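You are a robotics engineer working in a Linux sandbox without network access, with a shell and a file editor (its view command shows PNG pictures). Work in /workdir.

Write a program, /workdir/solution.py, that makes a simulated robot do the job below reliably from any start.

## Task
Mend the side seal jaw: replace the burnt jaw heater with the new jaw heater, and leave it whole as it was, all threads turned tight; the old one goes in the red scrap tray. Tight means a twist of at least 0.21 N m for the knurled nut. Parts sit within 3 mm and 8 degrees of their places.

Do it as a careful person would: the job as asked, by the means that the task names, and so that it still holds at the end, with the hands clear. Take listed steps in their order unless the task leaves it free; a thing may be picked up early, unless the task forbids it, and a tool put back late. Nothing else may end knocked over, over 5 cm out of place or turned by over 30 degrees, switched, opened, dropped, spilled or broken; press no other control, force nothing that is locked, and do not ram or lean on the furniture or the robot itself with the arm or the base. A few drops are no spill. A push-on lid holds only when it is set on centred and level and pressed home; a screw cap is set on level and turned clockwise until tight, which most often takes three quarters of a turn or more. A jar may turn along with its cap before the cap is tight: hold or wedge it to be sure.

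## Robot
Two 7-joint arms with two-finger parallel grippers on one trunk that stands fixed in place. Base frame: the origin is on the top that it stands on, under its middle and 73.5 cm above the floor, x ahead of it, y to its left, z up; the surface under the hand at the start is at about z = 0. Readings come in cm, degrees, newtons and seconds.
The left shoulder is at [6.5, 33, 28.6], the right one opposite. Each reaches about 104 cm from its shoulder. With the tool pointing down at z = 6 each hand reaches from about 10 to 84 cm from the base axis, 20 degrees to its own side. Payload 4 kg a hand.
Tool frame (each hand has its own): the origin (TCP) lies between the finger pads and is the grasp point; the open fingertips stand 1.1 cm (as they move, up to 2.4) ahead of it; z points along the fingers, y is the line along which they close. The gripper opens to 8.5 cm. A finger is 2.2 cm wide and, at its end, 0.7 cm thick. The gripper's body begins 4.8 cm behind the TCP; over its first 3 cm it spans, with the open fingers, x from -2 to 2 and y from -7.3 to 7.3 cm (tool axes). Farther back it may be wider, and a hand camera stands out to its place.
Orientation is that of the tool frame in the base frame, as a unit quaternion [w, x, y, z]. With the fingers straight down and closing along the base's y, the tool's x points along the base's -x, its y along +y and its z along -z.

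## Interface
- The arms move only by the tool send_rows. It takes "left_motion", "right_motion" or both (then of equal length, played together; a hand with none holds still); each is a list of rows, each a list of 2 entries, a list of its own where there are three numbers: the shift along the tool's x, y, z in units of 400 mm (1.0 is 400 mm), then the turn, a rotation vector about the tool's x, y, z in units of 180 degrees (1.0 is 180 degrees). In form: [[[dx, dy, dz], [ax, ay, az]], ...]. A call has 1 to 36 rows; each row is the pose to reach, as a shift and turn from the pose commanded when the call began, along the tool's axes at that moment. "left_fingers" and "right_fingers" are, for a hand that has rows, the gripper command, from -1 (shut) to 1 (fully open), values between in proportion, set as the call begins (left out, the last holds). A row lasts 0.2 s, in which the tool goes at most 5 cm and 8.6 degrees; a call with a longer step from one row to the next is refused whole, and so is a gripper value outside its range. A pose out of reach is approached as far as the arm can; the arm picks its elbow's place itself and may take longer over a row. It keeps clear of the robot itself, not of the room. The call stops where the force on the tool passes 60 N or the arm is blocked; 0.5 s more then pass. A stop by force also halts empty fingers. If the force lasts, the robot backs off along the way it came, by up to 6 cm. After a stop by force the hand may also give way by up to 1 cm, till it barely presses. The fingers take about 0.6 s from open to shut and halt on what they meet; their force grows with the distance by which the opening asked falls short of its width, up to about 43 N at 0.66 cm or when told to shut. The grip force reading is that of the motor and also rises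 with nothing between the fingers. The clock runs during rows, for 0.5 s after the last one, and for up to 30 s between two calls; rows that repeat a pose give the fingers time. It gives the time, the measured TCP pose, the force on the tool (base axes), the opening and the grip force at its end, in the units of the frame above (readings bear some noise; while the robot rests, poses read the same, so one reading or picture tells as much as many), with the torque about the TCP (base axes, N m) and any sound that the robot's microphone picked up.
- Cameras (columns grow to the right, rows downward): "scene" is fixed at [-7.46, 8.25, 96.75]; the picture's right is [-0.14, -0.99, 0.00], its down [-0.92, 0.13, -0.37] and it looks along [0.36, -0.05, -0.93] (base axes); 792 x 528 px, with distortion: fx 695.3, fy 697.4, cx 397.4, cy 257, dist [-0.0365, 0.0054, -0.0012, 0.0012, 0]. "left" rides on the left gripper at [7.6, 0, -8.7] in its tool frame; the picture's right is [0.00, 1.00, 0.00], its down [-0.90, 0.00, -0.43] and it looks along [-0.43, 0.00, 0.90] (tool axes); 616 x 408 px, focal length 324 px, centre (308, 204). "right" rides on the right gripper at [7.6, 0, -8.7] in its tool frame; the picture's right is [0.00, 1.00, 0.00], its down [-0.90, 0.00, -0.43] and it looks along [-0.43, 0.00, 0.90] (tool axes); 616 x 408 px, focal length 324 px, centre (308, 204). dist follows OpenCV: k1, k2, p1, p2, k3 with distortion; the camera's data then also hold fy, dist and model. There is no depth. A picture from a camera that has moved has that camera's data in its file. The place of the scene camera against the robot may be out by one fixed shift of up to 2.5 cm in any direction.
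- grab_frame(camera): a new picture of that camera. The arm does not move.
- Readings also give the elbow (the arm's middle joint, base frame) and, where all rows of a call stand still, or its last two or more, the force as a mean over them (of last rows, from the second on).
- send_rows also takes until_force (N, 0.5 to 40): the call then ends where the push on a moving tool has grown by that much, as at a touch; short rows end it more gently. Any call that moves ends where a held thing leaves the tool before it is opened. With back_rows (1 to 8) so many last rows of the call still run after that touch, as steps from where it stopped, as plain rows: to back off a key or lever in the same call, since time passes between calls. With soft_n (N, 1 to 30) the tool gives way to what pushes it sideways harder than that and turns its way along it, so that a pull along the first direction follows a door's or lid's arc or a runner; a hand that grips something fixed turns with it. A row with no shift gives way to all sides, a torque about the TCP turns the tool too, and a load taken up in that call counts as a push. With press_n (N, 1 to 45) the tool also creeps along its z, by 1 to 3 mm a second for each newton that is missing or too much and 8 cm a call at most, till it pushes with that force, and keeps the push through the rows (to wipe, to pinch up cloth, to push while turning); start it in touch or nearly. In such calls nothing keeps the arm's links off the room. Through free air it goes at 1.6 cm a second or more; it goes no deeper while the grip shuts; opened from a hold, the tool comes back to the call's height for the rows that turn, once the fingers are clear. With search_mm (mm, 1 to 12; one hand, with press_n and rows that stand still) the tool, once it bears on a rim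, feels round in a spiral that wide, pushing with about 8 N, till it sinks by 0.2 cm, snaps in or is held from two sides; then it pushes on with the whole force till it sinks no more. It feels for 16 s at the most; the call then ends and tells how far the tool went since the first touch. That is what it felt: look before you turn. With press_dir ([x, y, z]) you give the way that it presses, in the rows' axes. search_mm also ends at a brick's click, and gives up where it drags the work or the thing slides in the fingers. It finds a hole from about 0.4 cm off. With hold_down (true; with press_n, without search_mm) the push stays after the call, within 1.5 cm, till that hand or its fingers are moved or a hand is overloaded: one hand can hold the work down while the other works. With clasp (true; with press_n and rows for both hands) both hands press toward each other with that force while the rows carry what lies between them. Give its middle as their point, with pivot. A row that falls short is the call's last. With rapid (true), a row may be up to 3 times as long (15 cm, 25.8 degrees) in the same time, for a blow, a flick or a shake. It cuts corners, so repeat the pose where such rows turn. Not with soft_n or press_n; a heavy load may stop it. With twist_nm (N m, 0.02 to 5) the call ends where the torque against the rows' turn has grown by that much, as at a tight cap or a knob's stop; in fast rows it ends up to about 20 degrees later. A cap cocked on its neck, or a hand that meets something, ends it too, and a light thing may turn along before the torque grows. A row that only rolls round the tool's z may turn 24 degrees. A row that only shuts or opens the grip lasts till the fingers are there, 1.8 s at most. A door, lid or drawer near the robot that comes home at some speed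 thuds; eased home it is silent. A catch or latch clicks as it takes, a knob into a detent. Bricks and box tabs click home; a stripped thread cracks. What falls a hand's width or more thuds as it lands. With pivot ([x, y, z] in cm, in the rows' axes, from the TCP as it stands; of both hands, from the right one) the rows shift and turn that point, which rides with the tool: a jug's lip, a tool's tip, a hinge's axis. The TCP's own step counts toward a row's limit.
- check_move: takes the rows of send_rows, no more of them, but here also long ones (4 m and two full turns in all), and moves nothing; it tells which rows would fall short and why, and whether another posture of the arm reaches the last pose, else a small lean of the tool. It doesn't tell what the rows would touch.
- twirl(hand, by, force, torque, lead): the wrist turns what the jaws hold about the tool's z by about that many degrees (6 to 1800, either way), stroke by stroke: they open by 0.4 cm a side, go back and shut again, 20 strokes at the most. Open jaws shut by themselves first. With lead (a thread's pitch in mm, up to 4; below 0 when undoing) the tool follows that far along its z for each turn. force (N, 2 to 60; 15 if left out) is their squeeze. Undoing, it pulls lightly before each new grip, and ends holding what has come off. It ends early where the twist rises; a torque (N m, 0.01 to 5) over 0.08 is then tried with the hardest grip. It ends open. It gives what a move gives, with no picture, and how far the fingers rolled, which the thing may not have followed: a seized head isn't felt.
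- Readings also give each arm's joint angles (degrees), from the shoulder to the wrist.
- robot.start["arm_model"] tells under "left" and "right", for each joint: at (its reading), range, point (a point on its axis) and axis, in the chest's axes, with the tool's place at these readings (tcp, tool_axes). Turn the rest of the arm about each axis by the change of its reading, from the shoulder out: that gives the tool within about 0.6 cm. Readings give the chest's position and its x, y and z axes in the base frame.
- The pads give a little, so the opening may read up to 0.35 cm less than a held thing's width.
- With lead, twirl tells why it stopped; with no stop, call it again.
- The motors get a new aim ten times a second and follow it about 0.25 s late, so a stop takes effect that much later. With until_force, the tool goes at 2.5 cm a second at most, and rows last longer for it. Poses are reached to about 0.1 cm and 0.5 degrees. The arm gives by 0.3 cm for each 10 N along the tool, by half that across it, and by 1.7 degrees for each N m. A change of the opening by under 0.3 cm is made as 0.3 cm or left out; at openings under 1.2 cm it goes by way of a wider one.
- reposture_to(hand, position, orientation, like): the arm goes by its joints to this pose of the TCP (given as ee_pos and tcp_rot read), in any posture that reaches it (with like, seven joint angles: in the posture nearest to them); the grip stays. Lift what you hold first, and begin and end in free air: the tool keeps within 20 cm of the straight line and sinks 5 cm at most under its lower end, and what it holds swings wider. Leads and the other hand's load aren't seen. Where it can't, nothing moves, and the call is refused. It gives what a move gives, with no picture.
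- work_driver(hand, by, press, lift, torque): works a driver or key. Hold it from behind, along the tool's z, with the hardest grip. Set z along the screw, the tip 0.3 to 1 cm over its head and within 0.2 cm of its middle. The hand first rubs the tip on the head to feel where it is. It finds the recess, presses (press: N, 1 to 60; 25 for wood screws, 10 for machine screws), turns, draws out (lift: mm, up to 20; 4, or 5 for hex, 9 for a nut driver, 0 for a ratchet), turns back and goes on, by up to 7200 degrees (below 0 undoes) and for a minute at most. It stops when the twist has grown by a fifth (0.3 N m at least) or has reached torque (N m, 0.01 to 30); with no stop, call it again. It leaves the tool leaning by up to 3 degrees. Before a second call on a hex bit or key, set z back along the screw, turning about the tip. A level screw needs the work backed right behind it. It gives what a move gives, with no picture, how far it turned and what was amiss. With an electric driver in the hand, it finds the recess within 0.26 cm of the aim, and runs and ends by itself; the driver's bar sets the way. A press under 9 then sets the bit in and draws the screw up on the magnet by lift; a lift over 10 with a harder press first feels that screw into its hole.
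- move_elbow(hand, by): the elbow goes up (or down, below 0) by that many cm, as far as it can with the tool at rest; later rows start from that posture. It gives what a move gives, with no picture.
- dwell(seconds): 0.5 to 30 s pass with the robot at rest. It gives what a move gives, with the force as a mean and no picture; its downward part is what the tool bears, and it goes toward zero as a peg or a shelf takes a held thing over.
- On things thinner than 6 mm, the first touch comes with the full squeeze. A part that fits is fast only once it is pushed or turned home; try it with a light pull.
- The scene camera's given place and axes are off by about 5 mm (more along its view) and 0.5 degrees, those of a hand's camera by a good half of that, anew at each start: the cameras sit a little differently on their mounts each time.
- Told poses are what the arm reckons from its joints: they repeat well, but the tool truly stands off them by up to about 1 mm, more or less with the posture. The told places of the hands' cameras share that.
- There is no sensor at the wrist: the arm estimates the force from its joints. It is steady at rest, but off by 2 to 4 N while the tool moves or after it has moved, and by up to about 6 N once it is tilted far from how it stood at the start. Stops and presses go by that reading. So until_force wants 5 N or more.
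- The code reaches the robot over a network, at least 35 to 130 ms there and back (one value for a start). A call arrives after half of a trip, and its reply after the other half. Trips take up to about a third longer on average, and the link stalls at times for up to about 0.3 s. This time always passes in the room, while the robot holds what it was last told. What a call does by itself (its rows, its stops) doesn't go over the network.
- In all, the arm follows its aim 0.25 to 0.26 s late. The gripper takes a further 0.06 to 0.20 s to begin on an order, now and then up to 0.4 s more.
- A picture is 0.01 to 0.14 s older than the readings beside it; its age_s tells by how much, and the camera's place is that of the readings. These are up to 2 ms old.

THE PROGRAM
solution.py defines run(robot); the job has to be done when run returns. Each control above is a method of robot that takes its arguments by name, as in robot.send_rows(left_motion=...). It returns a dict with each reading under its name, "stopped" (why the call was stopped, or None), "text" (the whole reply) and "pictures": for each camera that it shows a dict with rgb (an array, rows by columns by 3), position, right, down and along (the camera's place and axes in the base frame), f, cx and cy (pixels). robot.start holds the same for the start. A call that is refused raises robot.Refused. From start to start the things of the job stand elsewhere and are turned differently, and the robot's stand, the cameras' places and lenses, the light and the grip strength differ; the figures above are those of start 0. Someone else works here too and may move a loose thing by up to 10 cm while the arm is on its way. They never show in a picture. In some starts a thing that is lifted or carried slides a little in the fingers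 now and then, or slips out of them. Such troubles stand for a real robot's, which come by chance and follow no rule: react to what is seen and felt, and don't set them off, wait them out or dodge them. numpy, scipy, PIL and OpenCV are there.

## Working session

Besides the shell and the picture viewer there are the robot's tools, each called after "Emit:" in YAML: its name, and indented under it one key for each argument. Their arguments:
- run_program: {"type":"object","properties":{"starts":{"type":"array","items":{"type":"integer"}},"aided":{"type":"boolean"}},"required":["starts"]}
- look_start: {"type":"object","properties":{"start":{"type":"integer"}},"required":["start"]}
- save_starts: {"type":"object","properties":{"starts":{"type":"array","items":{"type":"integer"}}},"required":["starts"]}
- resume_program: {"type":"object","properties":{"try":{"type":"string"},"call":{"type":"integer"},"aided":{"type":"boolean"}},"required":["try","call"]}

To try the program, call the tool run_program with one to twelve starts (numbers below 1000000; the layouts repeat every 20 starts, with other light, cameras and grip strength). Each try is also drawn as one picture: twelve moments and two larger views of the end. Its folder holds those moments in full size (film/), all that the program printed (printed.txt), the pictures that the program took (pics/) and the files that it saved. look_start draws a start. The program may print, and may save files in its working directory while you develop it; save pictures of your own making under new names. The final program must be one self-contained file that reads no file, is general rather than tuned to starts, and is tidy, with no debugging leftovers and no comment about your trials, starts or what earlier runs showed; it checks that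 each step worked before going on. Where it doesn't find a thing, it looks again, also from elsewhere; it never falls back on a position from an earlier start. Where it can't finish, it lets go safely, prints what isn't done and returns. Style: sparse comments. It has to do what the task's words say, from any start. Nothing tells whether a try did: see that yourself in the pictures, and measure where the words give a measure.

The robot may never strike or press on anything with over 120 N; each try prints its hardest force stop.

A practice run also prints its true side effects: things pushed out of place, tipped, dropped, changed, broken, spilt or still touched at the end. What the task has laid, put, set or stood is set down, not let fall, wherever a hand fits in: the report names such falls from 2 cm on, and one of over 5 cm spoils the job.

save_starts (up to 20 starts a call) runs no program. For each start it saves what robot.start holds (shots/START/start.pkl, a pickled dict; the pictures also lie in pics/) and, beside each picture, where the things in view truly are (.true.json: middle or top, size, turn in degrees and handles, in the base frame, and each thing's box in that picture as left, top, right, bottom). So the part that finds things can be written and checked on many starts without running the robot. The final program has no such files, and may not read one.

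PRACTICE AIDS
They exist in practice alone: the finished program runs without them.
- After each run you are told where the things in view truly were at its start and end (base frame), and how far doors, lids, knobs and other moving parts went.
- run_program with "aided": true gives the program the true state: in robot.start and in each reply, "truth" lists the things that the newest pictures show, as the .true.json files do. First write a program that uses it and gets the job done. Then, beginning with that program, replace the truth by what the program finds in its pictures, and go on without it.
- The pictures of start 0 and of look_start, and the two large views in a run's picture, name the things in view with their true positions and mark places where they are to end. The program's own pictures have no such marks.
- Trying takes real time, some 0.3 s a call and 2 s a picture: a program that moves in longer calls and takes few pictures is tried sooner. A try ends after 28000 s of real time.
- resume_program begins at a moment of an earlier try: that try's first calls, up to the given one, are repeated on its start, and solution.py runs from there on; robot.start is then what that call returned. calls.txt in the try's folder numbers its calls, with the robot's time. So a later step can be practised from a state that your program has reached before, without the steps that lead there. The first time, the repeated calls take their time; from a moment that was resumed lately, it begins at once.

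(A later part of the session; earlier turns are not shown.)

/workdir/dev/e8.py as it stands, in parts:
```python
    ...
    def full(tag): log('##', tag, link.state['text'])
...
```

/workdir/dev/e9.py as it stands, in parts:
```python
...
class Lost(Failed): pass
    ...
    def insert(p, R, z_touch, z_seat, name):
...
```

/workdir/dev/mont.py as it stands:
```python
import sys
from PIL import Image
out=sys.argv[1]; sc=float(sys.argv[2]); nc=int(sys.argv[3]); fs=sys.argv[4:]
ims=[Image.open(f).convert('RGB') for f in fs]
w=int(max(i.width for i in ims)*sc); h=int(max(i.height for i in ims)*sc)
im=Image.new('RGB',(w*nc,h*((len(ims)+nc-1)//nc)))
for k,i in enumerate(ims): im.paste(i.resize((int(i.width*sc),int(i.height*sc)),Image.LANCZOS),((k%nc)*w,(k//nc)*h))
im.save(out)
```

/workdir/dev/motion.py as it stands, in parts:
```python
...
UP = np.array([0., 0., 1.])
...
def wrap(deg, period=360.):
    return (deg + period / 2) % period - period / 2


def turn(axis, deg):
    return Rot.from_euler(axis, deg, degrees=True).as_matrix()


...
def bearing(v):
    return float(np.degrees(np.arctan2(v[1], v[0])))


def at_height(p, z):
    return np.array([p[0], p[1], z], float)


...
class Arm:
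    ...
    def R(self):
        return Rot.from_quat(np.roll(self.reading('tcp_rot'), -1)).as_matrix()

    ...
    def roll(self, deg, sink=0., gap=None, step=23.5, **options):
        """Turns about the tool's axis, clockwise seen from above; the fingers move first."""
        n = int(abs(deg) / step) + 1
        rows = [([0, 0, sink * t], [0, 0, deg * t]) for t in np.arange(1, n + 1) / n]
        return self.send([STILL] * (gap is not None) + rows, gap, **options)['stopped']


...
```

```bash
cd /workdir; ls runs/011_start8/film; python3 - <<'EOF'
import json
for s in (0,7,8,17):
    v=json.load(open(f'runs/011_start{s}/views.json'))
    for w in v:
        if w['tag'].startswith('lost') or (s==17 and 255<w['call']<300): print(s,w['call'],w['tag'],w['p'],[(t['name'],t['centre'],t['yaw'],t['tilt']) for t in w['truth'] if t['name'] in ('knurled nut','heat guard')])
EOF
ls runs/011_start8/pics | head -20
```

```text
00_0s.png
01_35s.png
02_57s.png
03_75s.png
04_99s.png
05_126s.png
06_163s.png
07_205s.png
08_259s.png
09_304s.png
10_376s.png
11_448s.png
0 214 lost:jaw heater [25.12, 12.72, 28.02] [('heat guard', [34.1, 31.0, 1.4], -4.0, 0), ('knurled nut', [21.0, 0.0, 0.8], 71.0, 0), ('knurled nut', [17.0, 5.9, 0.8], 68.0, 0)]
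7 125 lost:knurled nut [37.98, 25.86, 27.92] [('heat guard', [22.2, 19.8, 11.6], -29.0, 0), ('knurled nut', [53.2, 39.8, 1.4], 62.0, 90), ('knurled nut', [18.0, 6.0, 0.8], 147.0, 0)]
8 68 lost:knurled nut [21.12, 9.03, 28.05] [('heat guard', [35.0, 11.6, 11.5], -90.0, 0), ('knurled nut', [35.0, 16.2, 13.7], -90.0, 0), ('knurled nut', [-2.0, 52.8, 1.4], -51.0, 90)]
17 259 jaw [33.39, 11.43, 19.94] [('heat guard', [42.0, -0.9, 1.4], -43.0, 0), ('knurled nut', [34.0, 30.0, 0.8], 71.0, 0), ('knurled nut', [17.0, 6.9, 0.8], 36.0, 0)]
17 264 table:heat guard [42.03, -0.89, 10.05] [('heat guard', [42.0, -0.9, 1.4], -43.0, 0), ('knurled nut', [34.0, 30.0, 0.8], 71.0, 0), ('knurled nut', [17.0, 6.9, 0.8], 36.0, 0)]
17 273 jaw+heat guard [28.94, 13.7, 22.05] [('heat guard', [45.6, -5.8, 1.4], -42.0, 0), ('knurled nut', [34.0, 30.0, 0.8], 71.0, 0), ('knurled nut', [17.0, 6.9, 0.8], 36.0, 0)]
17 274 held:heat guard [28.94, 13.7, 22.05] [('heat guard', [45.6, -5.8, 1.4], -42.0, 0), ('knurled nut', [34.0, 30.0, 0.8], 71.0, 0), ('knurled nut', [17.0, 6.9, 0.8], 36.0, 0)]
17 278 over:heat guard [37.95, 20.12, 34.62] [('heat guard', [45.6, -5.8, 1.4], -42.0, 0), ('knurled nut', [34.0, 30.0, 0.8], 71.0, 0), ('knurled nut', [17.0, 6.9, 0.8], 36.0, 0)]
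17 282 seated:heat guard [37.91, 20.09, 31.78] [('heat guard', [45.6, -5.8, 1.4], -42.0, 0), ('knurled nut', [34.0, 30.0, 0.8], 71.0, 0), ('knurled nut', [17.0, 6.9, 0.8], 36.0, 0)]
17 287 jaw [33.37, 11.42, 20.04] [('heat guard', [45.6, -5.8, 1.4], -42.0, 0), ('knurled nut', [34.0, 30.0, 0.8], 71.0, 0), ('knurled nut', [17.0, 6.9, 0.8], 36.0, 0)]
17 292 table:knurled nut [16.93, 6.85, 9.96] [('heat guard', [45.6, -5.8, 1.4], -42.0, 0), ('knurled nut', [34.0, 30.0, 0.8], 71.0, 0), ('knurled nut', [17.0, 6.9, 0.8], 36.0, 0)]
000_left.json
000_left.png
000_right.json
000_right.png
000_scene.json
000_scene.png
007_right.json
007_right.png
008_left.json
008_left.png
015_left.json
015_left.png
021_left.json
021_left.png
027_left.json
027_left.png
032_left.json
032_left.png
085_left.json
085_left.png
```

View /workdir/runs/011_start8/film.png

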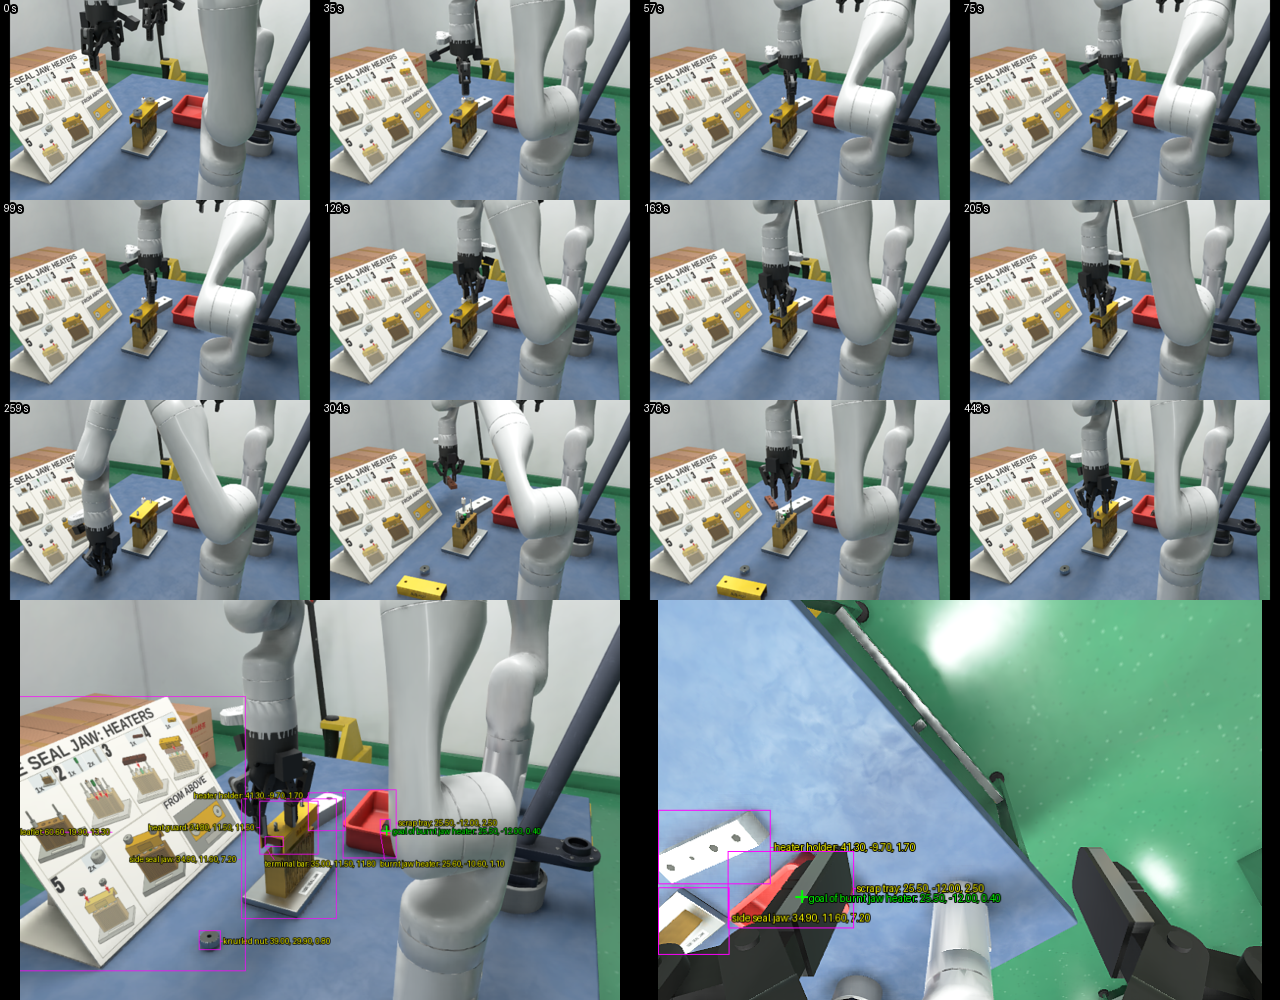

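```bash
cd /workdir; cat > dev/data.py <<'EOF'
import json, glob, os, numpy as np, cv2
def load(run):
    """views of a run, with picture file names"""
    v = json.load(open(f'{run}/views.json'))
    if 'call' not in v[0]:
        fs = sorted(glob.glob(f'{run}/v[0-9]*.png'))
    else:
        fs = sorted(f for f in glob.glob(f'{run}/pics/*.png') if not os.path.basename(f).startswith('000_'))
        fs.sort(key=lambda f: int(os.path.basename(f).split('_')[0]))
    assert len(fs) == len(v), (run, len(fs), len(v))
    for w, f in zip(v, fs): w['file'] = f
    return v
EOF
python3 - <<'EOF'
import sys; sys.path.insert(0,'dev')
import glob, json, data
for r in sorted(glob.glob('runs/011_*')):
    try: v=data.load(r); print(r,len(v))
    except AssertionError as e: print(e)
EOF
ls runs/011_start17/pics/*.png | wc -l;  ls runs/011_start17/pics/*.png | xargs -n1 basename | tr '\n' ' '; python3 -c "
import json;print([w['call'] for w in json.load(open('runs/011_start17/views.json'))])"
```

```text
runs/011_start0 56
runs/011_start10 59
runs/011_start11 59
runs/011_start13 61
runs/011_start14 59
runs/011_start16 59
runs/011_start17 59
runs/011_start18 59
runs/011_start19 59
runs/011_start26 59
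runs/011_start7 52
runs/011_start8 44
62
000_left.png 000_right.png 000_scene.png 007_right.png 008_left.png 015_left.png 019_left.png 025_left.png 031_left.png 085_left.png 090_left.png 096_left.png 102_left.png 149_left.png 154_left.png 160_left.png 164_left.png 169_left.png 175_left.png 180_left.png 186_left.png 192_left.png 198_left.png 204_left.png 210_left.png 218_left.png 223_left.png 231_left.png 236_left.png 240_left.png 246_left.png 251_left.png 252_left.png 257_left.png 261_left.png 268_left.png 274_left.png 283_left.png 284_left.png 289_left.png 294_left.png 299_left.png 304_left.png 314_left.png 315_left.png 319_left.png 323_left.png 328_left.png 334_left.png 344_left.png 345_left.png 348_left.png 353_left.png 356_left.png 399_left.png 405_left.png 415_left.png 416_left.png 421_left.png 426_left.png 429_left.png 471_left.png [5, 6, 12, 15, 20, 25, 64, 69, 74, 79, 118, 123, 128, 132, 136, 142, 147, 152, 158, 164, 169, 175, 182, 187, 194, 199, 203, 209, 213, 214, 219, 223, 230, 235, 244, 245, 250, 254, 259, 264, 273, 274, 278, 282, 287, 292, 302, 303, 306, 310, 313, 353, 358, 368, 369, 374, 378, 381, 420]
```

```bash
cd /workdir; d=runs/011_start17/pics; python3 dev/mont.py pics/m1.png 0.7 4 $d/299_left.png $d/304_left.png $d/314_left.png $d/319_left.png $d/323_left.png $d/328_left.png $d/334_left.png $d/345_left.png; sed -n 255,285p runs/011_start17/calls.txt | tr '\n' ';'
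```

```text
255 424.6 s send_rows;256 425.9 s send_rows;257 426.7 s send_rows;258 427.4 s send_rows;259 427.5 s grab_frame;260 430.5 s send_rows;261 432.0 s send_rows;262 432.8 s send_rows;263 433.6 s send_rows;264 433.6 s grab_frame;265 435.1 s send_rows;266 435.9 s send_rows;267 436.6 s send_rows;268 442.2 s send_rows;269 443.3 s send_rows;270 445.5 s send_rows;271 448.2 s send_rows;272 449.0 s send_rows;273 449.1 s grab_frame;274 449.1 s grab_frame;275 451.1 s send_rows;276 453.1 s send_rows;277 453.8 s send_rows;278 454.0 s grab_frame;279 456.5 s send_rows;280 457.5 s send_rows;281 459.9 s send_rows;282 459.9 s grab_frame;283 461.1 s send_rows;284 462.9 s send_rows;285 463.6 s send_rows;
```

View /workdir/pics/m1.png

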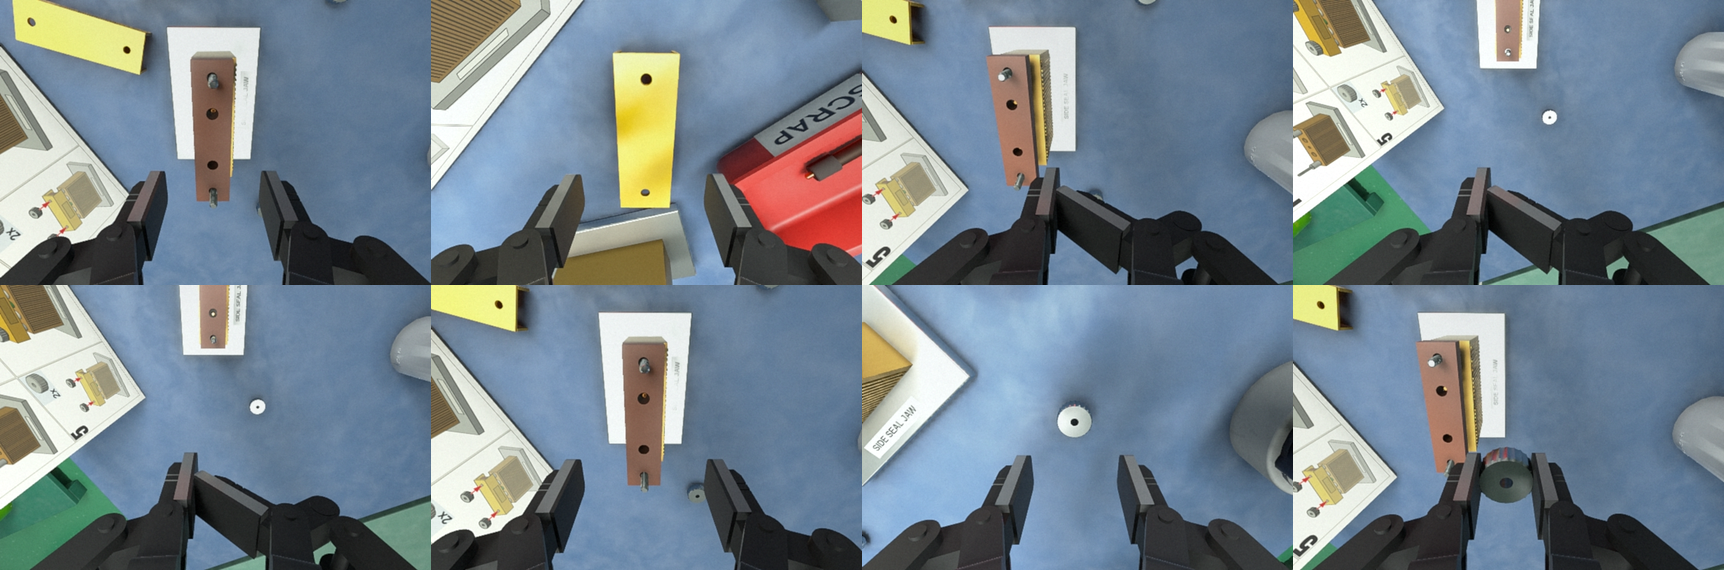

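```bash
cd /workdir; python3 - <<'EOF'
import sys; sys.path.insert(0,'dev')
import data, cv2, numpy as np
v=data.load('runs/011_start11')
print([(i,w['tag']) for i,w in enumerate(v)])
def crop(w,x0,y0,x1,y1,s=3): return cv2.resize(cv2.imread(w['file'])[y0:y1,x0:x1],None,fx=s,fy=s,interpolation=cv2.INTER_CUBIC)
bare=[w for w in v if w['tag']=='bare']
ims=[crop(v[2],158,20,458,300,2.4),crop(v[3],158,20,458,300,2.4),crop(bare[0],158,20,458,300,2.4),crop([w for w in v if w['tag']=='jaw+heater'][0],108,20,408,300,2.4)]
cv2.imwrite('pics/m1.png',np.vstack([np.hstack(ims[:2]),np.hstack(ims[2:])]))
EOF
```

```text
[(0, 'survey'), (1, 'survey'), (2, 'calib'), (3, 'calib'), (4, 'calib'), (5, 'jaw'), (6, 'held:knurled nut'), (7, 'held:knurled nut'), (8, 'table:knurled nut'), (9, 'jaw'), (10, 'held:knurled nut'), (11, 'held:knurled nut'), (12, 'table:knurled nut'), (13, 'jaw'), (14, 'held:heat guard'), (15, 'held:heat guard'), (16, 'table:heat guard'), (17, 'jaw'), (18, 'held:terminal bar'), (19, 'held:terminal bar'), (20, 'table:terminal bar'), (21, 'bare'), (22, 'held:burnt'), (23, 'tray'), (24, 'tray done'), (25, 'holder'), (26, 'holder'), (27, 'held:heater'), (28, 'jaw+heater'), (29, 'held:heater'), (30, 'over:heater'), (31, 'seated:heater'), (32, 'bare'), (33, 'table:terminal bar'), (34, 'jaw+terminal bar'), (35, 'held:terminal bar'), (36, 'over:terminal bar'), (37, 'seated:terminal bar'), (38, 'jaw'), (39, 'table:heat guard'), (40, 'jaw+heat guard'), (41, 'held:heat guard'), (42, 'over:heat guard'), (43, 'seated:heat guard'), (44, 'jaw'), (45, 'table:knurled nut'), (46, 'jaw+knurled nut'), (47, 'held:knurled nut'), (48, 'over:knurled nut'), (49, 'seated:knurled nut'), (50, 'nut loose'), (51, 'jaw'), (52, 'table:knurled nut'), (53, 'jaw+knurled nut'), (54, 'held:knurled nut'),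 (55, 'over:knurled nut'), (56, 'seated:knurled nut'), (57, 'nut loose'), (58, 'jaw')]
```

View /workdir/pics/m1.png

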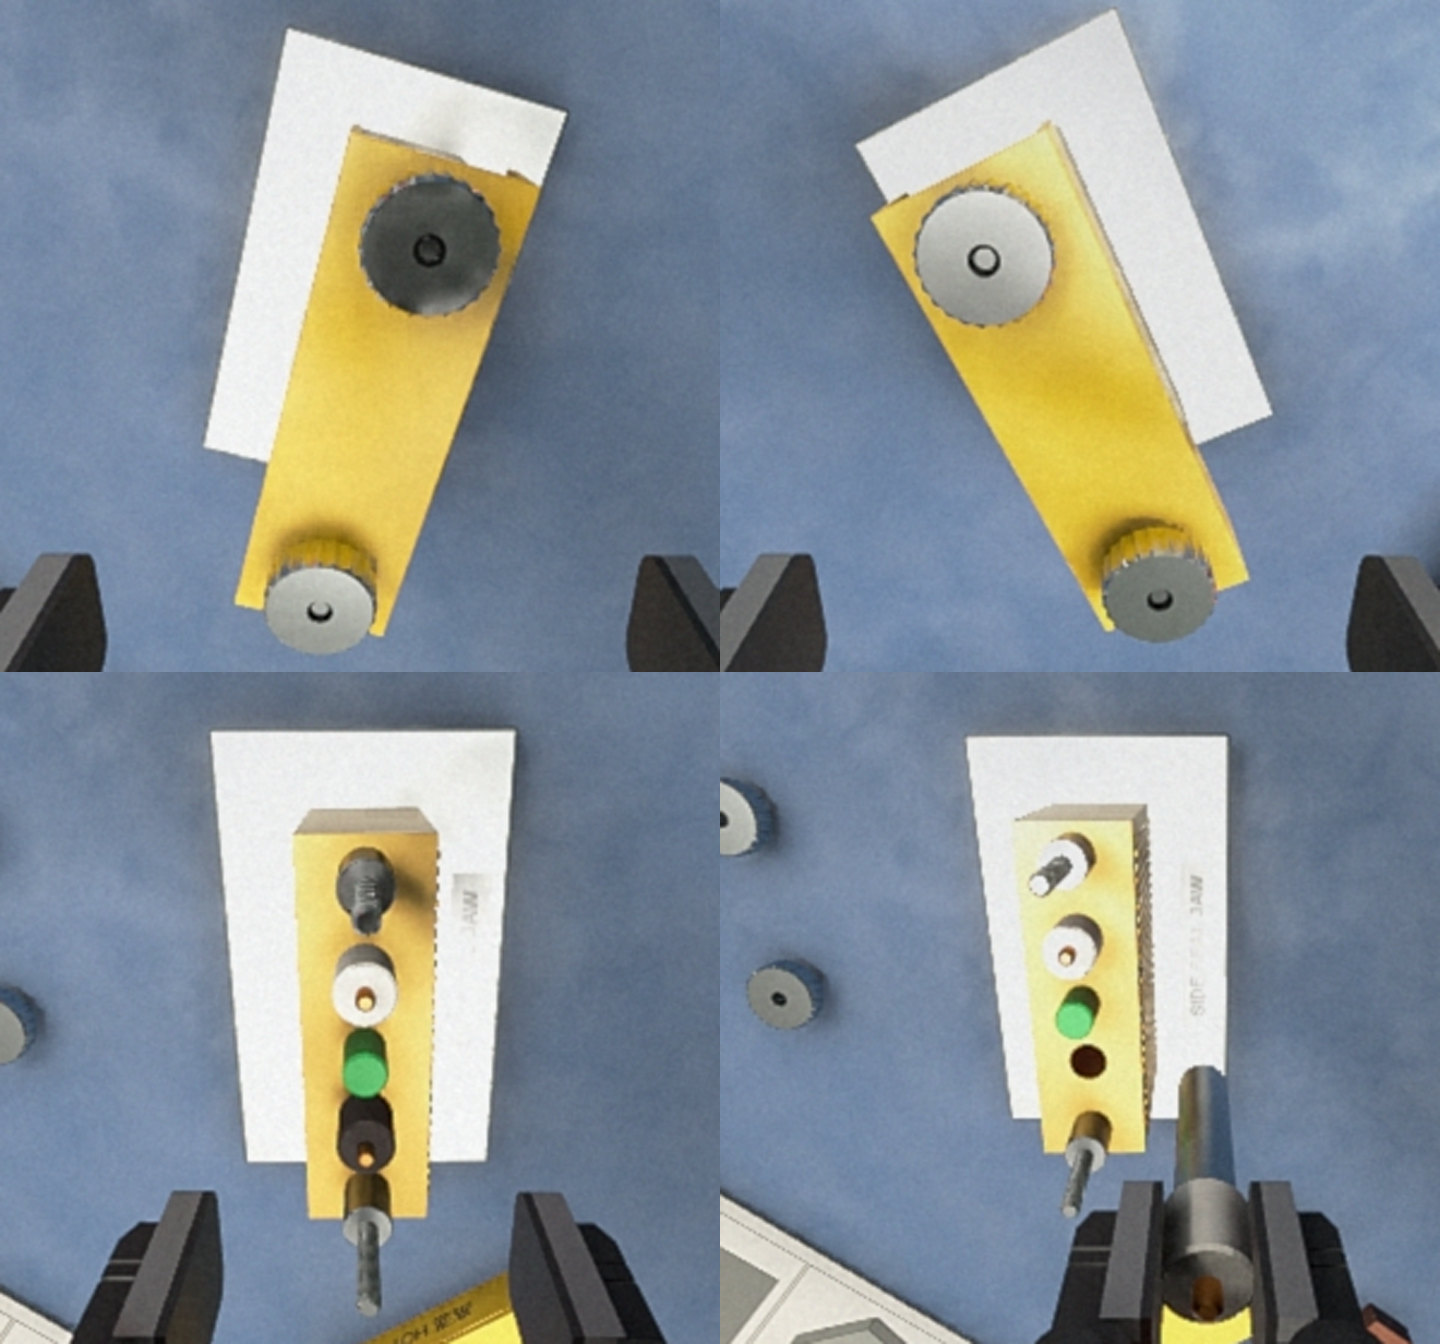

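```bash
cd /workdir; python3 - <<'EOF'
import json
v=json.load(open('runs/011_start11/views.json'))
print({k:x for k,x in v[2].items() if k!='truth'})
print(v[0]['truth'])
import glob
print(set(tuple(sorted(k for k in w if k!='truth')) for r in glob.glob('runs/011*') for w in json.load(open(r+'/views.json'))))
print(sorted(set((round(w['f']),w['cx'],w['cy']) for r in glob.glob('runs/011*') for w in json.load(open(r+'/views.json')))))
EOF
python3 - <<'EOF'
import sys; sys.path.insert(0,'/workdir/dev')
import data, cv2, numpy as np
v=data.load('/workdir/runs/011_start11')
def crop(w,x0,y0,x1,y1,s=3): return cv2.resize(cv2.imread(w['file'])[y0:y1,x0:x1],None,fx=s,fy=s,interpolation=cv2.INTER_CUBIC)
ims=[crop(v[i],158,y,458,y+280,2) for i,y in ((24,60),(26,60),(27,128),(6,128),(8,60),(49,128))]
cv2.imwrite('/workdir/pics/m1.png',np.vstack([np.hstack(ims[:3]),np.hstack(ims[3:])]))
EOF
```

```text
{'tag': 'calib', 'call': 12, 'side': 'left', 'p': [26.69, 13.1, 21.02], 'R': [[-0.4014626866865903, -0.9158475061111976, 0.007145400498497705], [-0.9158675100319661, 0.401414677276746, -0.007277426375569609], [0.003796744161855724, -0.009465855307640294, -0.9999479898060016]], 'gap': 8.53, 'position': [23.57, 6.21, 29.73], 'right': [-0.9155, 0.4021, -0.0092], 'down': [0.3603, 0.83, 0.4259], 'along': [0.1788, 0.3865, -0.9047], 'f': 324.5, 'cx': 308.0, 'cy': 204.0, 'age_s': 0.028}
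[{'name': 'side seal jaw', 'centre': [26.7, 13.1, 7.2], 'size': [16.0, 10.0, 14.4], 'yaw': -129.0, 'tilt': 0, 'foot_top_z': [0.0, 14.4]}, {'name': 'jaw heater', 'centre': [45.6, -13.8, 5.0], 'size': [1.6, 1.6, 8.6], 'yaw': -101.0, 'tilt': 0, 'foot_top_z': [0.7, 9.3]}, {'name': 'terminal bar', 'centre': [26.7, 13.1, 11.8], 'size': [11.4, 2.8, 1.6], 'yaw': -129.0, 'tilt': 0, 'foot_top_z': [11.0, 12.6]}, {'name': 'heat guard', 'centre': [26.7, 13.1, 11.5], 'size': [12.4, 4.2, 2.8], 'yaw': -129.0, 'tilt': 0, 'foot_top_z': [10.1, 12.9]}, {'name': 'knurled nut', 'centre': [29.6, 16.7, 13.7], 'size': [2.8, 2.8, 1.6], 'yaw': -129.0, 'tilt': 0, 'foot_top_z': [12.9, 14.5]}, {'name': 'knurled nut', 'centre': [23.8, 9.5, 13.7], 'size': [2.8, 2.8, 1.6], 'yaw': -129.0, 'tilt': 0, 'foot_top_z': [12.9, 14.5]}, {'name': 'red scrap tray', 'top': [25.5, -17.0, 0.4], 'size': [14.6, 9.1], 'yaw': -90.0}, {'name': 'leaflet', 'centre': [57.5, 22.4, 13.3], 'size': [42.0, 19.3, 26.5], 'yaw': -79.0, 'tilt': 0, 'foot_top_z': [0.0, 26.5]}, {'name': 'heater holder', 'centre': [44.3, -20.4, 1.7], 'size': [18.0, 5.0, 3.3], 'yaw': -101.0, 'tilt': 0, 'foot_top_z': [0.0, 3.3]}, {'name': 'scrap tray', 'centre': [25.5, -17.0, 2.5], 'size': [17.0, 11.5, 5.0], 'yaw': -90.0, 'tilt': 0, 'foot_top_z': [0.0, 5.0]}]
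{('R', 'age_s', 'along', 'call', 'cx', 'cy', 'down', 'f', 'gap', 'p', 'position', 'right', 'side', 'tag')}
[(324, 308.0, 204.0)]
```

View /workdir/pics/m1.png

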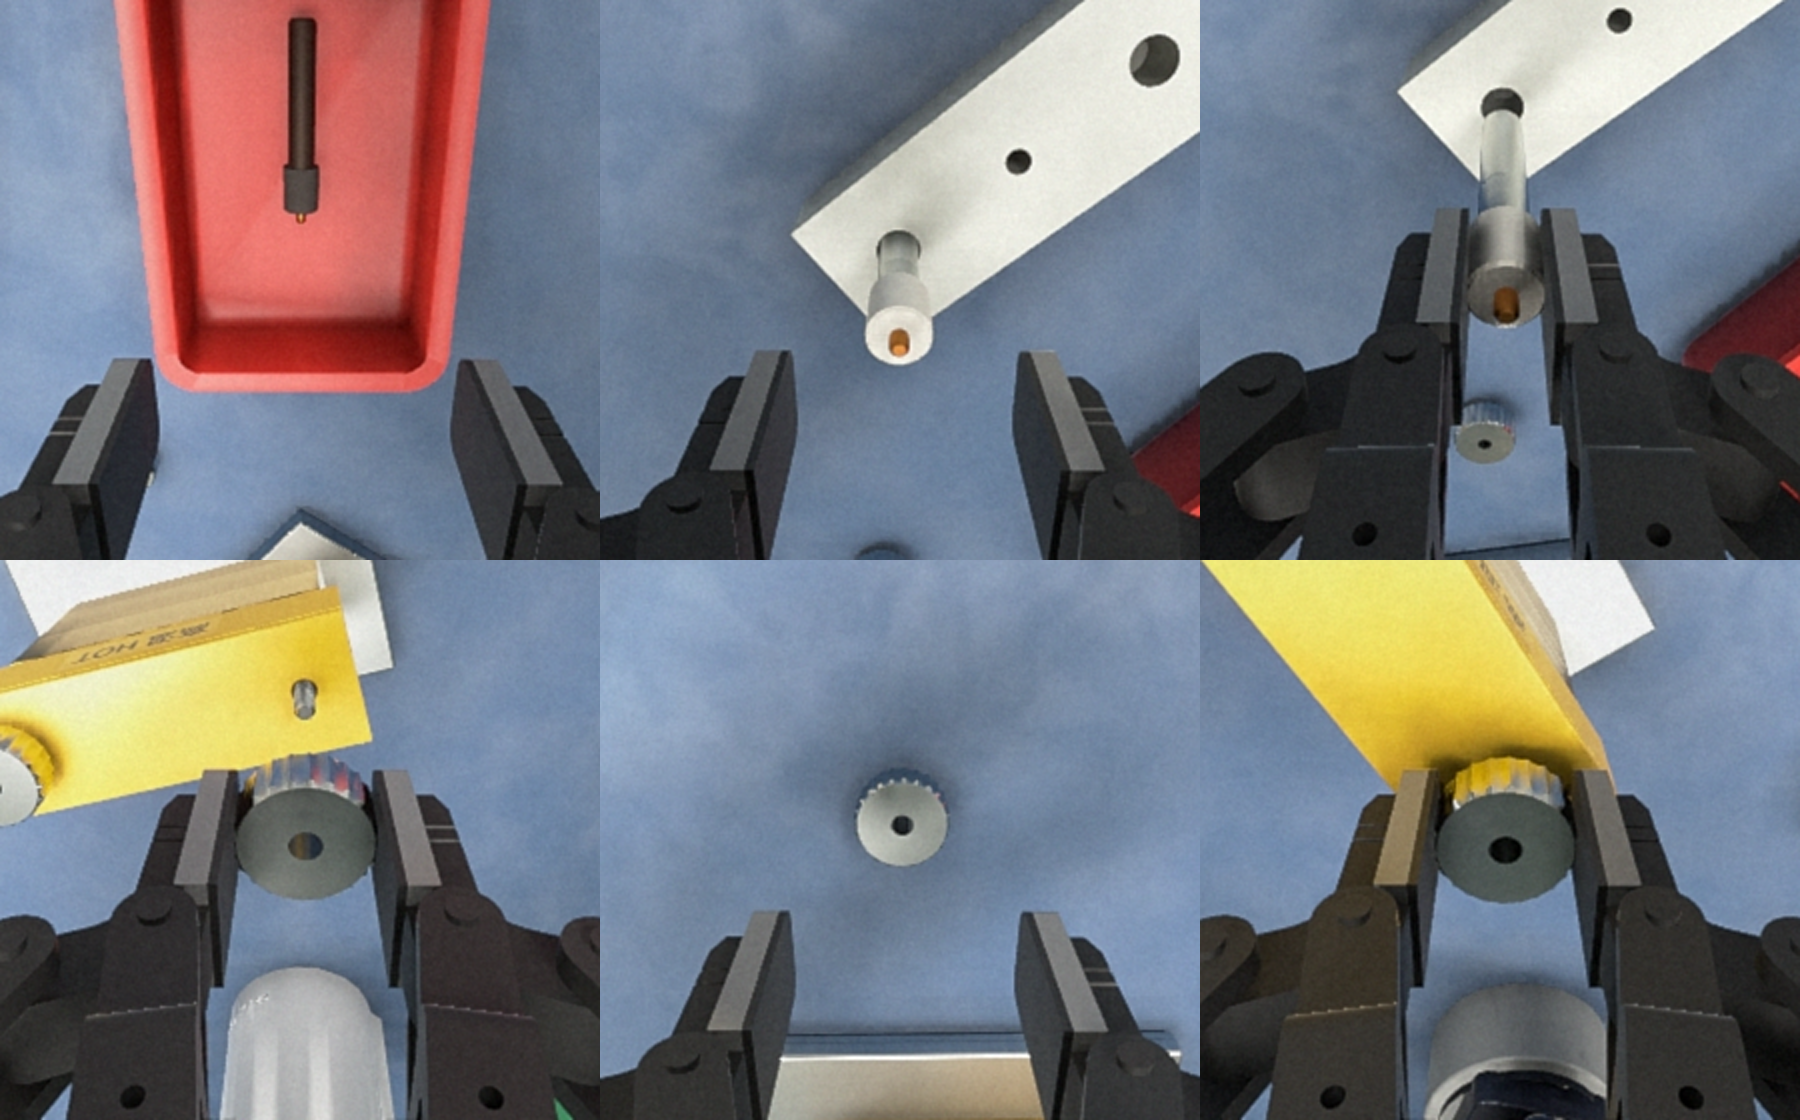

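```bash
cd /workdir; cat > dev/vision.py <<'EOF'


class Pose:
    def __init__(self, p, R=np.eye(3)):
        self.p, self.R = np.array(p, float), np.array(R, float)

    def __mul__(self, other):
        return Pose(self.p + self.R @ other.p, self.R @ other.R)

    def inverse(self):
        return Pose(-self.R.T @ self.p, self.R.T)

    def apply(self, points):
        return points @ self.R.T + self.p

    def nudged(self, d):
        """Shifted and turned along its own axes."""
        return self * Pose(d[:3], Rot.from_rotvec(d[3:]).as_matrix())

    @property
    def yaw(self):
        return bearing(self.R[:, 0])


def flat(p, yaw):
    return Pose(p, turn('z', yaw))


# Shapes are lists of upright convex prisms: (outline, bottom, top, tint).

def block(length, width, z0, z1, tint, x=0., y=0.):
    return [(np.array([[1, 1], [-1, 1], [-1, -1], [1, -1]]) * [length / 2, width / 2] + [x, y], z0, z1, tint)]


def rod(diameter, z0, z1, tint, x=0.):
    a = np.linspace(0, 2 * np.pi, 28, endpoint=False)
    return [(np.stack([np.cos(a), np.sin(a)], 1) * diameter / 2 + [x, 0], z0, z1, tint)]


def holes(diameter, z, *xs):
    return [prism for x in xs for prism in rod(diameter, z - 0.005, z + 0.005, 'hole', x)]


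def moved(shape, x=0., z=0.):
    return [(outline + [x, 0], z0 + z, z1 + z, tint) for outline, z0, z1, tint in shape]


class Model:
    """Points along the edges of a shape, each with the two faces that meet there."""

    def __init__(self, shape, spacing=0.3):
        self.shape, self.planes, rows = shape, [], []
        for index, (outline, z0, z1, tint) in enumerate(shape):
            corners = np.c_[outline, np.zeros(len(outline))]
            sides = np.roll(corners, -1, 0) - corners
            normals = np.cross(sides, UP) / np.linalg.norm(sides, axis=1)[:, None]
            if tint != 'hole':
                self.planes.append((np.vstack([normals, UP, -UP]), np.r_[(normals * corners).sum(1), z1, -z0]))
            for k, (corner, side, normal) in enumerate(zip(corners, sides, normals)):
                edges = [(corner + z1 * UP, side, normal, UP)]
                if tint != 'hole':
                    edges += [(corner + z0 * UP, side, normal, -UP), (corner + z0 * UP, (z1 - z0) * UP, normal, normals[k - 1])]
                for start, span, a, b in edges:
                    n = int(np.linalg.norm(span) / spacing) + 1
                    if tint == 'hole':
                        a = np.sign(z1) * UP if abs(z1) > 0.01 else UP
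                        b = a
                    rows += [np.r_[start + span * (j + 0.5) / n, span / np.linalg.norm(span), a, b, np.linalg.norm(span) / n, index] for j in range(n)]
        rows = np.array(rows)
        self.points, self.tangents, self.faces = rows[:, :3], rows[:, 3:6], (rows[:, 6:9], rows[:, 9:12])
        self.length, self.owner = rows[:, 12], rows[:, 13].astype(int)
        self.is_hole = np.array([shape[k][3] == 'hole' for k in self.owner])
        self.crease = ((self.faces[0] * self.faces[1]).sum(1) < 0.7) | self.is_hole

    def hides(self, points, eye):
        """Which of the points the shape hides from the eye; all in the shape's own frame."""
        hidden, rays = np.zeros(len(points), bool), eye - points
        for normals, offsets in self.planes:
            inside, rate = offsets - 0.03 - points @ normals.T, rays @ normals.T
            t = inside / np.where(np.abs(rate) < 1e-9, 1e-9, rate)
            hidden |= np.where(rate < 0, t, 0).max(1) < np.where(rate < 0, 1, t).min(1)
        return hidden

    def in_sight(self, eye):
        a, b = (((eye - self.points) * face).sum(1) > 0 for face in self.faces)
        index = np.flatnonzero((a ^ b) | (a & b & self.crease))
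        return index[~self.hides(self.points[index], eye)]


def finger_reach(gap):
    return float(np.interp(gap, [2.8, 4.2, 6.4, 8.5], [2.38, 2.22, 1.8, 1.1]))


def hand_shape(gap):
    tip, shape = finger_reach(gap), block(4, 15, -7, -5.3, None)
    for s in (1, -1):
        shape += block(2.3, 1.5, -6, tip + 0.1, None, y=s * (gap / 2 + 0.7)) + block(4, 2.2, -6, tip - 3.3, None, y=s * (gap / 2 + 1.2))
        shape += block(3, 6, -6, tip - 3.6, None, y=s * (gap / 2 + 3.3))
    return shape


class View:
    """A picture from a hand camera, with the hand and what it holds masked out."""

    def __init__(self, picture, tool, gap, mount, held=None):
        rgb = np.ascontiguousarray(picture['rgb'])
        self.f, self.centre = picture['f'], np.array([picture['cx'], picture['cy']]) - 0.5
        if picture.get('dist') is not None:
            K = np.array([[self.f, 0, self.centre[0]], [0, picture.get('fy', self.f), self.centre[1]], [0, 0, 1]])
            rgb = cv2.undistort(rgb, K, np.array(picture['dist']), None, np.array([K[0], [0, self.f, self.centre[1]], K[2]]))
        self.rgb = cv2.GaussianBlur(rgb.astype(np.float32), (0, 0), 0.8)
        self.slopes = [cv2.Sobel(self.rgb, -1, dx, 1 - dx, scale=1 / 8) for dx in (1, 0)]
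        self.told = Pose(picture['position'], np.array([picture[k] for k in ('right', 'down', 'along')]).T)
        self.camera, self.tool = self.told * mount, tool
        self.clear = 1 - self.outline(hand_shape(gap), tool)
        if held:
            self.clear &= 1 - cv2.dilate(self.outline(held[0].shape, tool * held[1]), np.ones((5, 5), np.uint8))

    def pixels(self, points):
        q = self.camera.inverse().apply(points)
        return q[..., :2] / np.maximum(q[..., 2:], 0.5) * self.f + self.centre

    def outline(self, shape, pose):
        mask = np.zeros(self.rgb.shape[:2], np.uint8)
        for outline, z0, z1, _ in shape:
            corners = pose.apply(np.vstack([np.c_[outline, np.full(len(outline), z)] for z in (z0, z1)]))
            cv2.fillConvexPoly(mask, cv2.convexHull(np.round(self.pixels(corners)).astype(np.int32)), 1)
        return mask

    @staticmethod
    def sample(image, uv, how=cv2.INTER_LINEAR):
        return cv2.remap(image, uv.astype(np.float32), None, how, borderMode=cv2.BORDER_CONSTANT)

    def edges(self, model, pose, reach):
        """For each edge point in sight: its offset in pixels to the best edge near it, and how that offset changes with the pose."""
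        index = model.in_sight(pose.inverse().apply(self.camera.p))
        seen_from = self.camera.inverse() * pose
        q = seen_from.apply(model.points[index])
        uv = q[:, :2] / q[:, 2:] * self.f + self.centre
        h, w = self.clear.shape
        ok = (q[:, 2] > 2) & (np.abs(uv - [w / 2, h / 2]) < [w / 2 - 4, h / 2 - 4]).all(1)
        ok[ok] = self.clear[tuple(np.round(uv[ok, ::-1]).astype(int).T)] > 0
        index, q, uv = index[ok], q[ok], uv[ok]
        if len(index) == 0:
            return None
        t = model.tangents[index] @ seen_from.R.T
        t = t[:, :2] - q[:, :2] / q[:, 2:] * t[:, 2:]
        size = np.linalg.norm(t, axis=1)
        t /= size[:, None] + 1e-9
        n = t[:, ::-1] * [1, -1]
        steps = np.arange(-reach - 1, reach + 1.1, 0.5)
        gx, gy = (self.sample(g, uv[:, None] + steps[:, None] * n[:, None]) for g in self.slopes)
        across, along = (np.linalg.norm(gx * d[:, None, None, 0] + gy * d[:, None, None, 1], axis=2) for d in (n, t))
        middle = across[:, 1:-1]
        peak = (middle >= across[:, :-2]) & (middle > across[:, 2:]) & (middle > 2 * along[:, 1:-1]) & (middle > 4)
        worth = peak * np.minimum(middle, 25) ** 0.5 * np.exp(-0.7 * (steps[1:-1] / reach) ** 2)
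        k, rows = worth.argmax(1) + 1, np.arange(len(index))
        a, b, c = (across[rows, k + j] for j in (-1, 0, 1))
        found = worth.max(1) > 0
        offset = np.where(found, steps[k] + 0.25 * (a - c) / np.minimum(a - 2 * b + c, -1e-6), 99.)
        pull = np.c_[n, -(n * q[:, :2]).sum(1) / q[:, 2]] * self.f / q[:, 2:]
        local = pull @ seen_from.R
        weight = np.minimum(model.length[index] * size * self.f / q[:, 2], 6) / 6
        return dict(index=index, uv=uv, normal=n, offset=offset, weight=weight, strength=np.minimum(b / 15, 1),
                    by_pose=np.c_[local, np.cross(model.points[index], local)], by_camera=-np.c_[pull, np.cross(q, pull)])


def fit(model, pose, views, freedom, reaches=(8, 5, 3, 2, 2), mount_freedom=None):
    """Moves the pose, within the spreads in freedom (cm, degrees), till the model's edges lie on those in the pictures."""
    spread = np.r_[freedom, np.full(6, 1e-5) if mount_freedom is None else mount_freedom] * np.tile([1, 1, 1, np.pi / 180, np.pi / 180, np.pi / 180], 2)
    total, start, cameras = np.zeros(12), pose, [view.camera for view in views]
    for reach in reaches:
        found = [e for e in (view.edges(model, pose, reach) for view in views) if e]
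        if not found:
            break
        J = np.vstack([np.c_[e['by_pose'], e['by_camera']] for e in found])
        offset, weight = np.concatenate([e['offset'] for e in found]), np.concatenate([e['weight'] * e['strength'] for e in found])
        step = np.zeros(12)
        for scale in (1.5, 1, 0.7, 0.5, 0.5):
            w = weight * np.maximum(1 - ((offset - J @ step) / (scale * reach + 0.3)) ** 2, 0) ** 2 * (offset < 90)
            step = np.linalg.solve(J.T @ (J * w[:, None]) + np.diag(spread ** -2), J.T @ (w * offset) - total / spread ** 2)
        total += step
        pose = start.nudged(total[:6])
        for view, camera in zip(views, cameras):
            view.camera = camera.nudged(total[6:])
    return pose


def support(model, pose, view, owners=None):
    """The share of the model's outline in sight that has an edge on it in the picture."""
    e = view.edges(model, pose, 1.5)
    if e is None:
        return 0.
    weight = e['weight'] if owners is None else e['weight'] * np.isin(model.owner[e['index']], owners)
    return float((weight * (np.abs(e['offset']) < 1.2)).sum() / (weight.sum() + 2))
EOF
cat > dev/shapes.py <<'EOF'


STUD, BORE = 4.55, 2.1
NUT = rod(2.8, -0.8, 0.8, 'steel') + holes(0.68, 0.8, 0) + holes(0.68, -0.8, 0)
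BAR = block(11.4, 2.8, -0.8, 0.8, 'brown') + sum((holes(0.72, z, STUD, -STUD, BORE, -BORE) for z in (0.8, -0.8)), [])
GUARD = block(12.4, 4.2, 1.1, 1.4, 'yellow') + block(12.4, 0.3, -1.4, 1.4, 'yellow', y=1.95) + block(12.4, 0.3, -1.4, 1.4, 'yellow', y=-1.95) + holes(0.72, 1.4, STUD, -STUD)
HEATER = rod(1.2, -4.3, 1.8, 'steel') + rod(1.6, 1.8, 3.6, 'head') + rod(0.5, 3.6, 4.3, 'copper')
JAW = block(16, 10, 0, 1.2, 'white') + block(12, 3.6, 1.2, 9, 'yellow') + rod(1.2, 9, 10.9, 'green')
for x in (STUD, -STUD):
    JAW += rod(1.4, 9, 11, 'steel', x) + rod(0.6, 11, 14.4, 'steel', x)
HOLDER = block(18, 5, 0, 3.3, 'white')
TRAY = block(17, 11.5, 0, 5, 'red')
EOF
cat > dev/vt.py <<'EOF'
import sys, glob, json, time
sys.path.insert(0, '/workdir/dev')
import data
for f in ('motion', 'vision', 'shapes'): exec(open(f'/workdir/dev/{f}.py').read())
np.set_printoptions(precision=2, suppress=True, linewidth=200)
def mk(w, mount=None, held=None):
    pic = dict(w, rgb=cv2.imread(w['file'])[..., ::-1])
    v = View(pic, Pose(w['p'], w['R']), w['gap'], mount or Pose([0, 0, 0]), held); v.raw = pic['rgb']; v.w = w
    return v
def tr(w, name, near=None):
    c = [t for t in w['truth'] if t['name'] == name]
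    if not c: return None
    return min(c, key=lambda t: np.linalg.norm(np.array(t['centre']) - (near if near is not None else 0)))
def draw(view, items, s=3, box=None):
    im = cv2.resize(np.ascontiguousarray(view.raw[..., ::-1]), None, fx=s, fy=s, interpolation=cv2.INTER_CUBIC)
    cs, _ = cv2.findContours(cv2.resize(1 - view.clear, None, fx=s, fy=s), cv2.RETR_LIST, cv2.CHAIN_APPROX_NONE); cv2.drawContours(im, cs, -1, (255, 0, 255), 1)
    uvs = []
    for model, pose in items:
        e = view.edges(model, pose, 1.5)
        if e is None: continue
        uvs.append(e['uv'])
        for uv, o in zip(e['uv'], e['offset']):
            cv2.circle(im, tuple(np.round((uv + 0.5) * s - 0.5).astype(int)), 1, (0, 160, 0) if abs(o) < 1.2 else (0, 0, 255), -1)
    if box:
        c = (np.vstack(uvs).min(0) + np.vstack(uvs).max(0)) / 2 * s if uvs else np.array(im.shape[1::-1]) / 2
        im = cv2.getRectSubPix(im, (int(box[0] * s), int(box[1] * s)), tuple(map(float, np.round(c) + 0.5)))
    return im
def sheet(ims, nc, out='/workdir/pics/m1.png'):
    ims = ims + [ims[0] * 0] * (-len(ims) % nc)
    cv2.imwrite(out, np.vstack([np.hstack(ims[k:k + nc]) for k in range(0, len(ims), nc)]))
EOF
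cat > dev/t1.py <<'EOF'
exec(open('/workdir/dev/vt.py').read())
FULL = Model(JAW + moved(BAR, z=11.8) + moved(GUARD, z=11.5) + moved(NUT, STUD, 13.7) + moved(NUT, -STUD, 13.7))
BARE = Model(JAW + moved(HEATER, BORE, 7.2) + moved(HEATER, -BORE, 7.2))
mounts = {}
for run in sorted(glob.glob('/workdir/runs/011_*')):
    ws = data.load(run); vs = [mk(w) for w in ws[2:6]]; t = tr(ws[2], 'side seal jaw')
    P0 = flat(at_height(t['centre'], 0), t['yaw']); t0 = time.time()
    P = fit(FULL, P0, vs, [1, 1, .01, .01, .01, 3], (10, 8, 6, 4, 3, 2, 2), [.4, .4, .4, .5, .5, .5])
    m = vs[0].told.inverse() * vs[0].camera
    print(run[-8:], P.p - P0.p, round(wrap(P.yaw - P0.yaw), 2), m.p, Rot.from_matrix(m.R).as_rotvec(degrees=True), [round(support(FULL, P, v), 2) for v in vs], round(time.time() - t0, 2))
    if run.endswith('11'):
        b = mk([w for w in ws if w['tag'] == 'bare'][0], m); Pb = fit(BARE, P, [b], [1, 1, .01, .01, .01, 3])
        sheet([draw(vs[0], [(FULL, P)], 3, (300, 300)), draw(b, [(BARE, Pb)], 3, (300, 300))], 2)
EOF
python3 dev/t1.py
```

```text
1_start0 [ 0.   -0.04 -0.  ] -0.23 [-0.13  0.23 -0.65] [-0.05  0.33  0.11] [0.7, 0.64, 0.62, 0.64] 0.27
_start10 [-0.02  0.06 -0.  ] 0.17 [ 0.23  0.25 -0.16] [ 0.47  0.09 -0.04] [0.7, 0.68, 0.74, 0.62] 0.27
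_start11 [-0.02  0.   -0.  ] 0.34 [-0.12  0.15 -0.44] [-0.07 -0.02 -0.06] [0.7, 0.69, 0.75, 0.65] 0.27
_start13 [-0.06 -0.01  0.  ] 0.18 [0.03 0.09 0.15] [ 0.34 -0.13 -0.28] [0.72, 0.65, 0.74, 0.64] 0.26
_start14 [ 0.02  0.02 -0.  ] 0.31 [ 0.08  0.03 -0.46] [ 0.04 -0.21  0.01] [0.71, 0.69, 0.79, 0.67] 0.27
_start16 [ 0.03  0.11 -0.  ] 0.32 [ 0.13 -0.15 -0.27] [ 0.33 -0.07 -0.04] [0.59, 0.62, 0.66, 0.66] 0.27
_start17 [ 0.01 -0.05  0.  ] -0.12 [0.06 0.09 0.8 ] [0.31 0.14 0.03] [0.64, 0.7, 0.76, 0.63] 0.26
_start18 [-0.03 -0.07  0.  ] -0.44 [0.04 0.26 0.35] [ 0.06 -0.04 -0.1 ] [0.73, 0.62, 0.7, 0.68] 0.26
_start19 [ 0.01 -0.01 -0.  ] -0.57 [ 0.06  0.13 -0.16] [0.36 0.12 0.16] [0.59, 0.69, 0.64, 0.67] 0.26
_start26 [ 0.03 -0.03 -0.  ] 0.09 [-0.15 -0.07 -0.34] [0.53 0.12 0.08] [0.59, 0.61, 0.66, 0.64] 0.27
1_start7 [ 0.02 -0.05  0.  ] 0.2 [-0.46 -0.18  0.04] [-0.16 -0.11  0.1 ] [0.76, 0.63, 0.72, 0.65] 0.28
1_start8 [ 0.04  0.04 -0.  ] 0.58 [-0.17  0.24 -0.04] [0.33 0.25 0.19] [0.72, 0.71, 0.78, 0.66] 0.28
```

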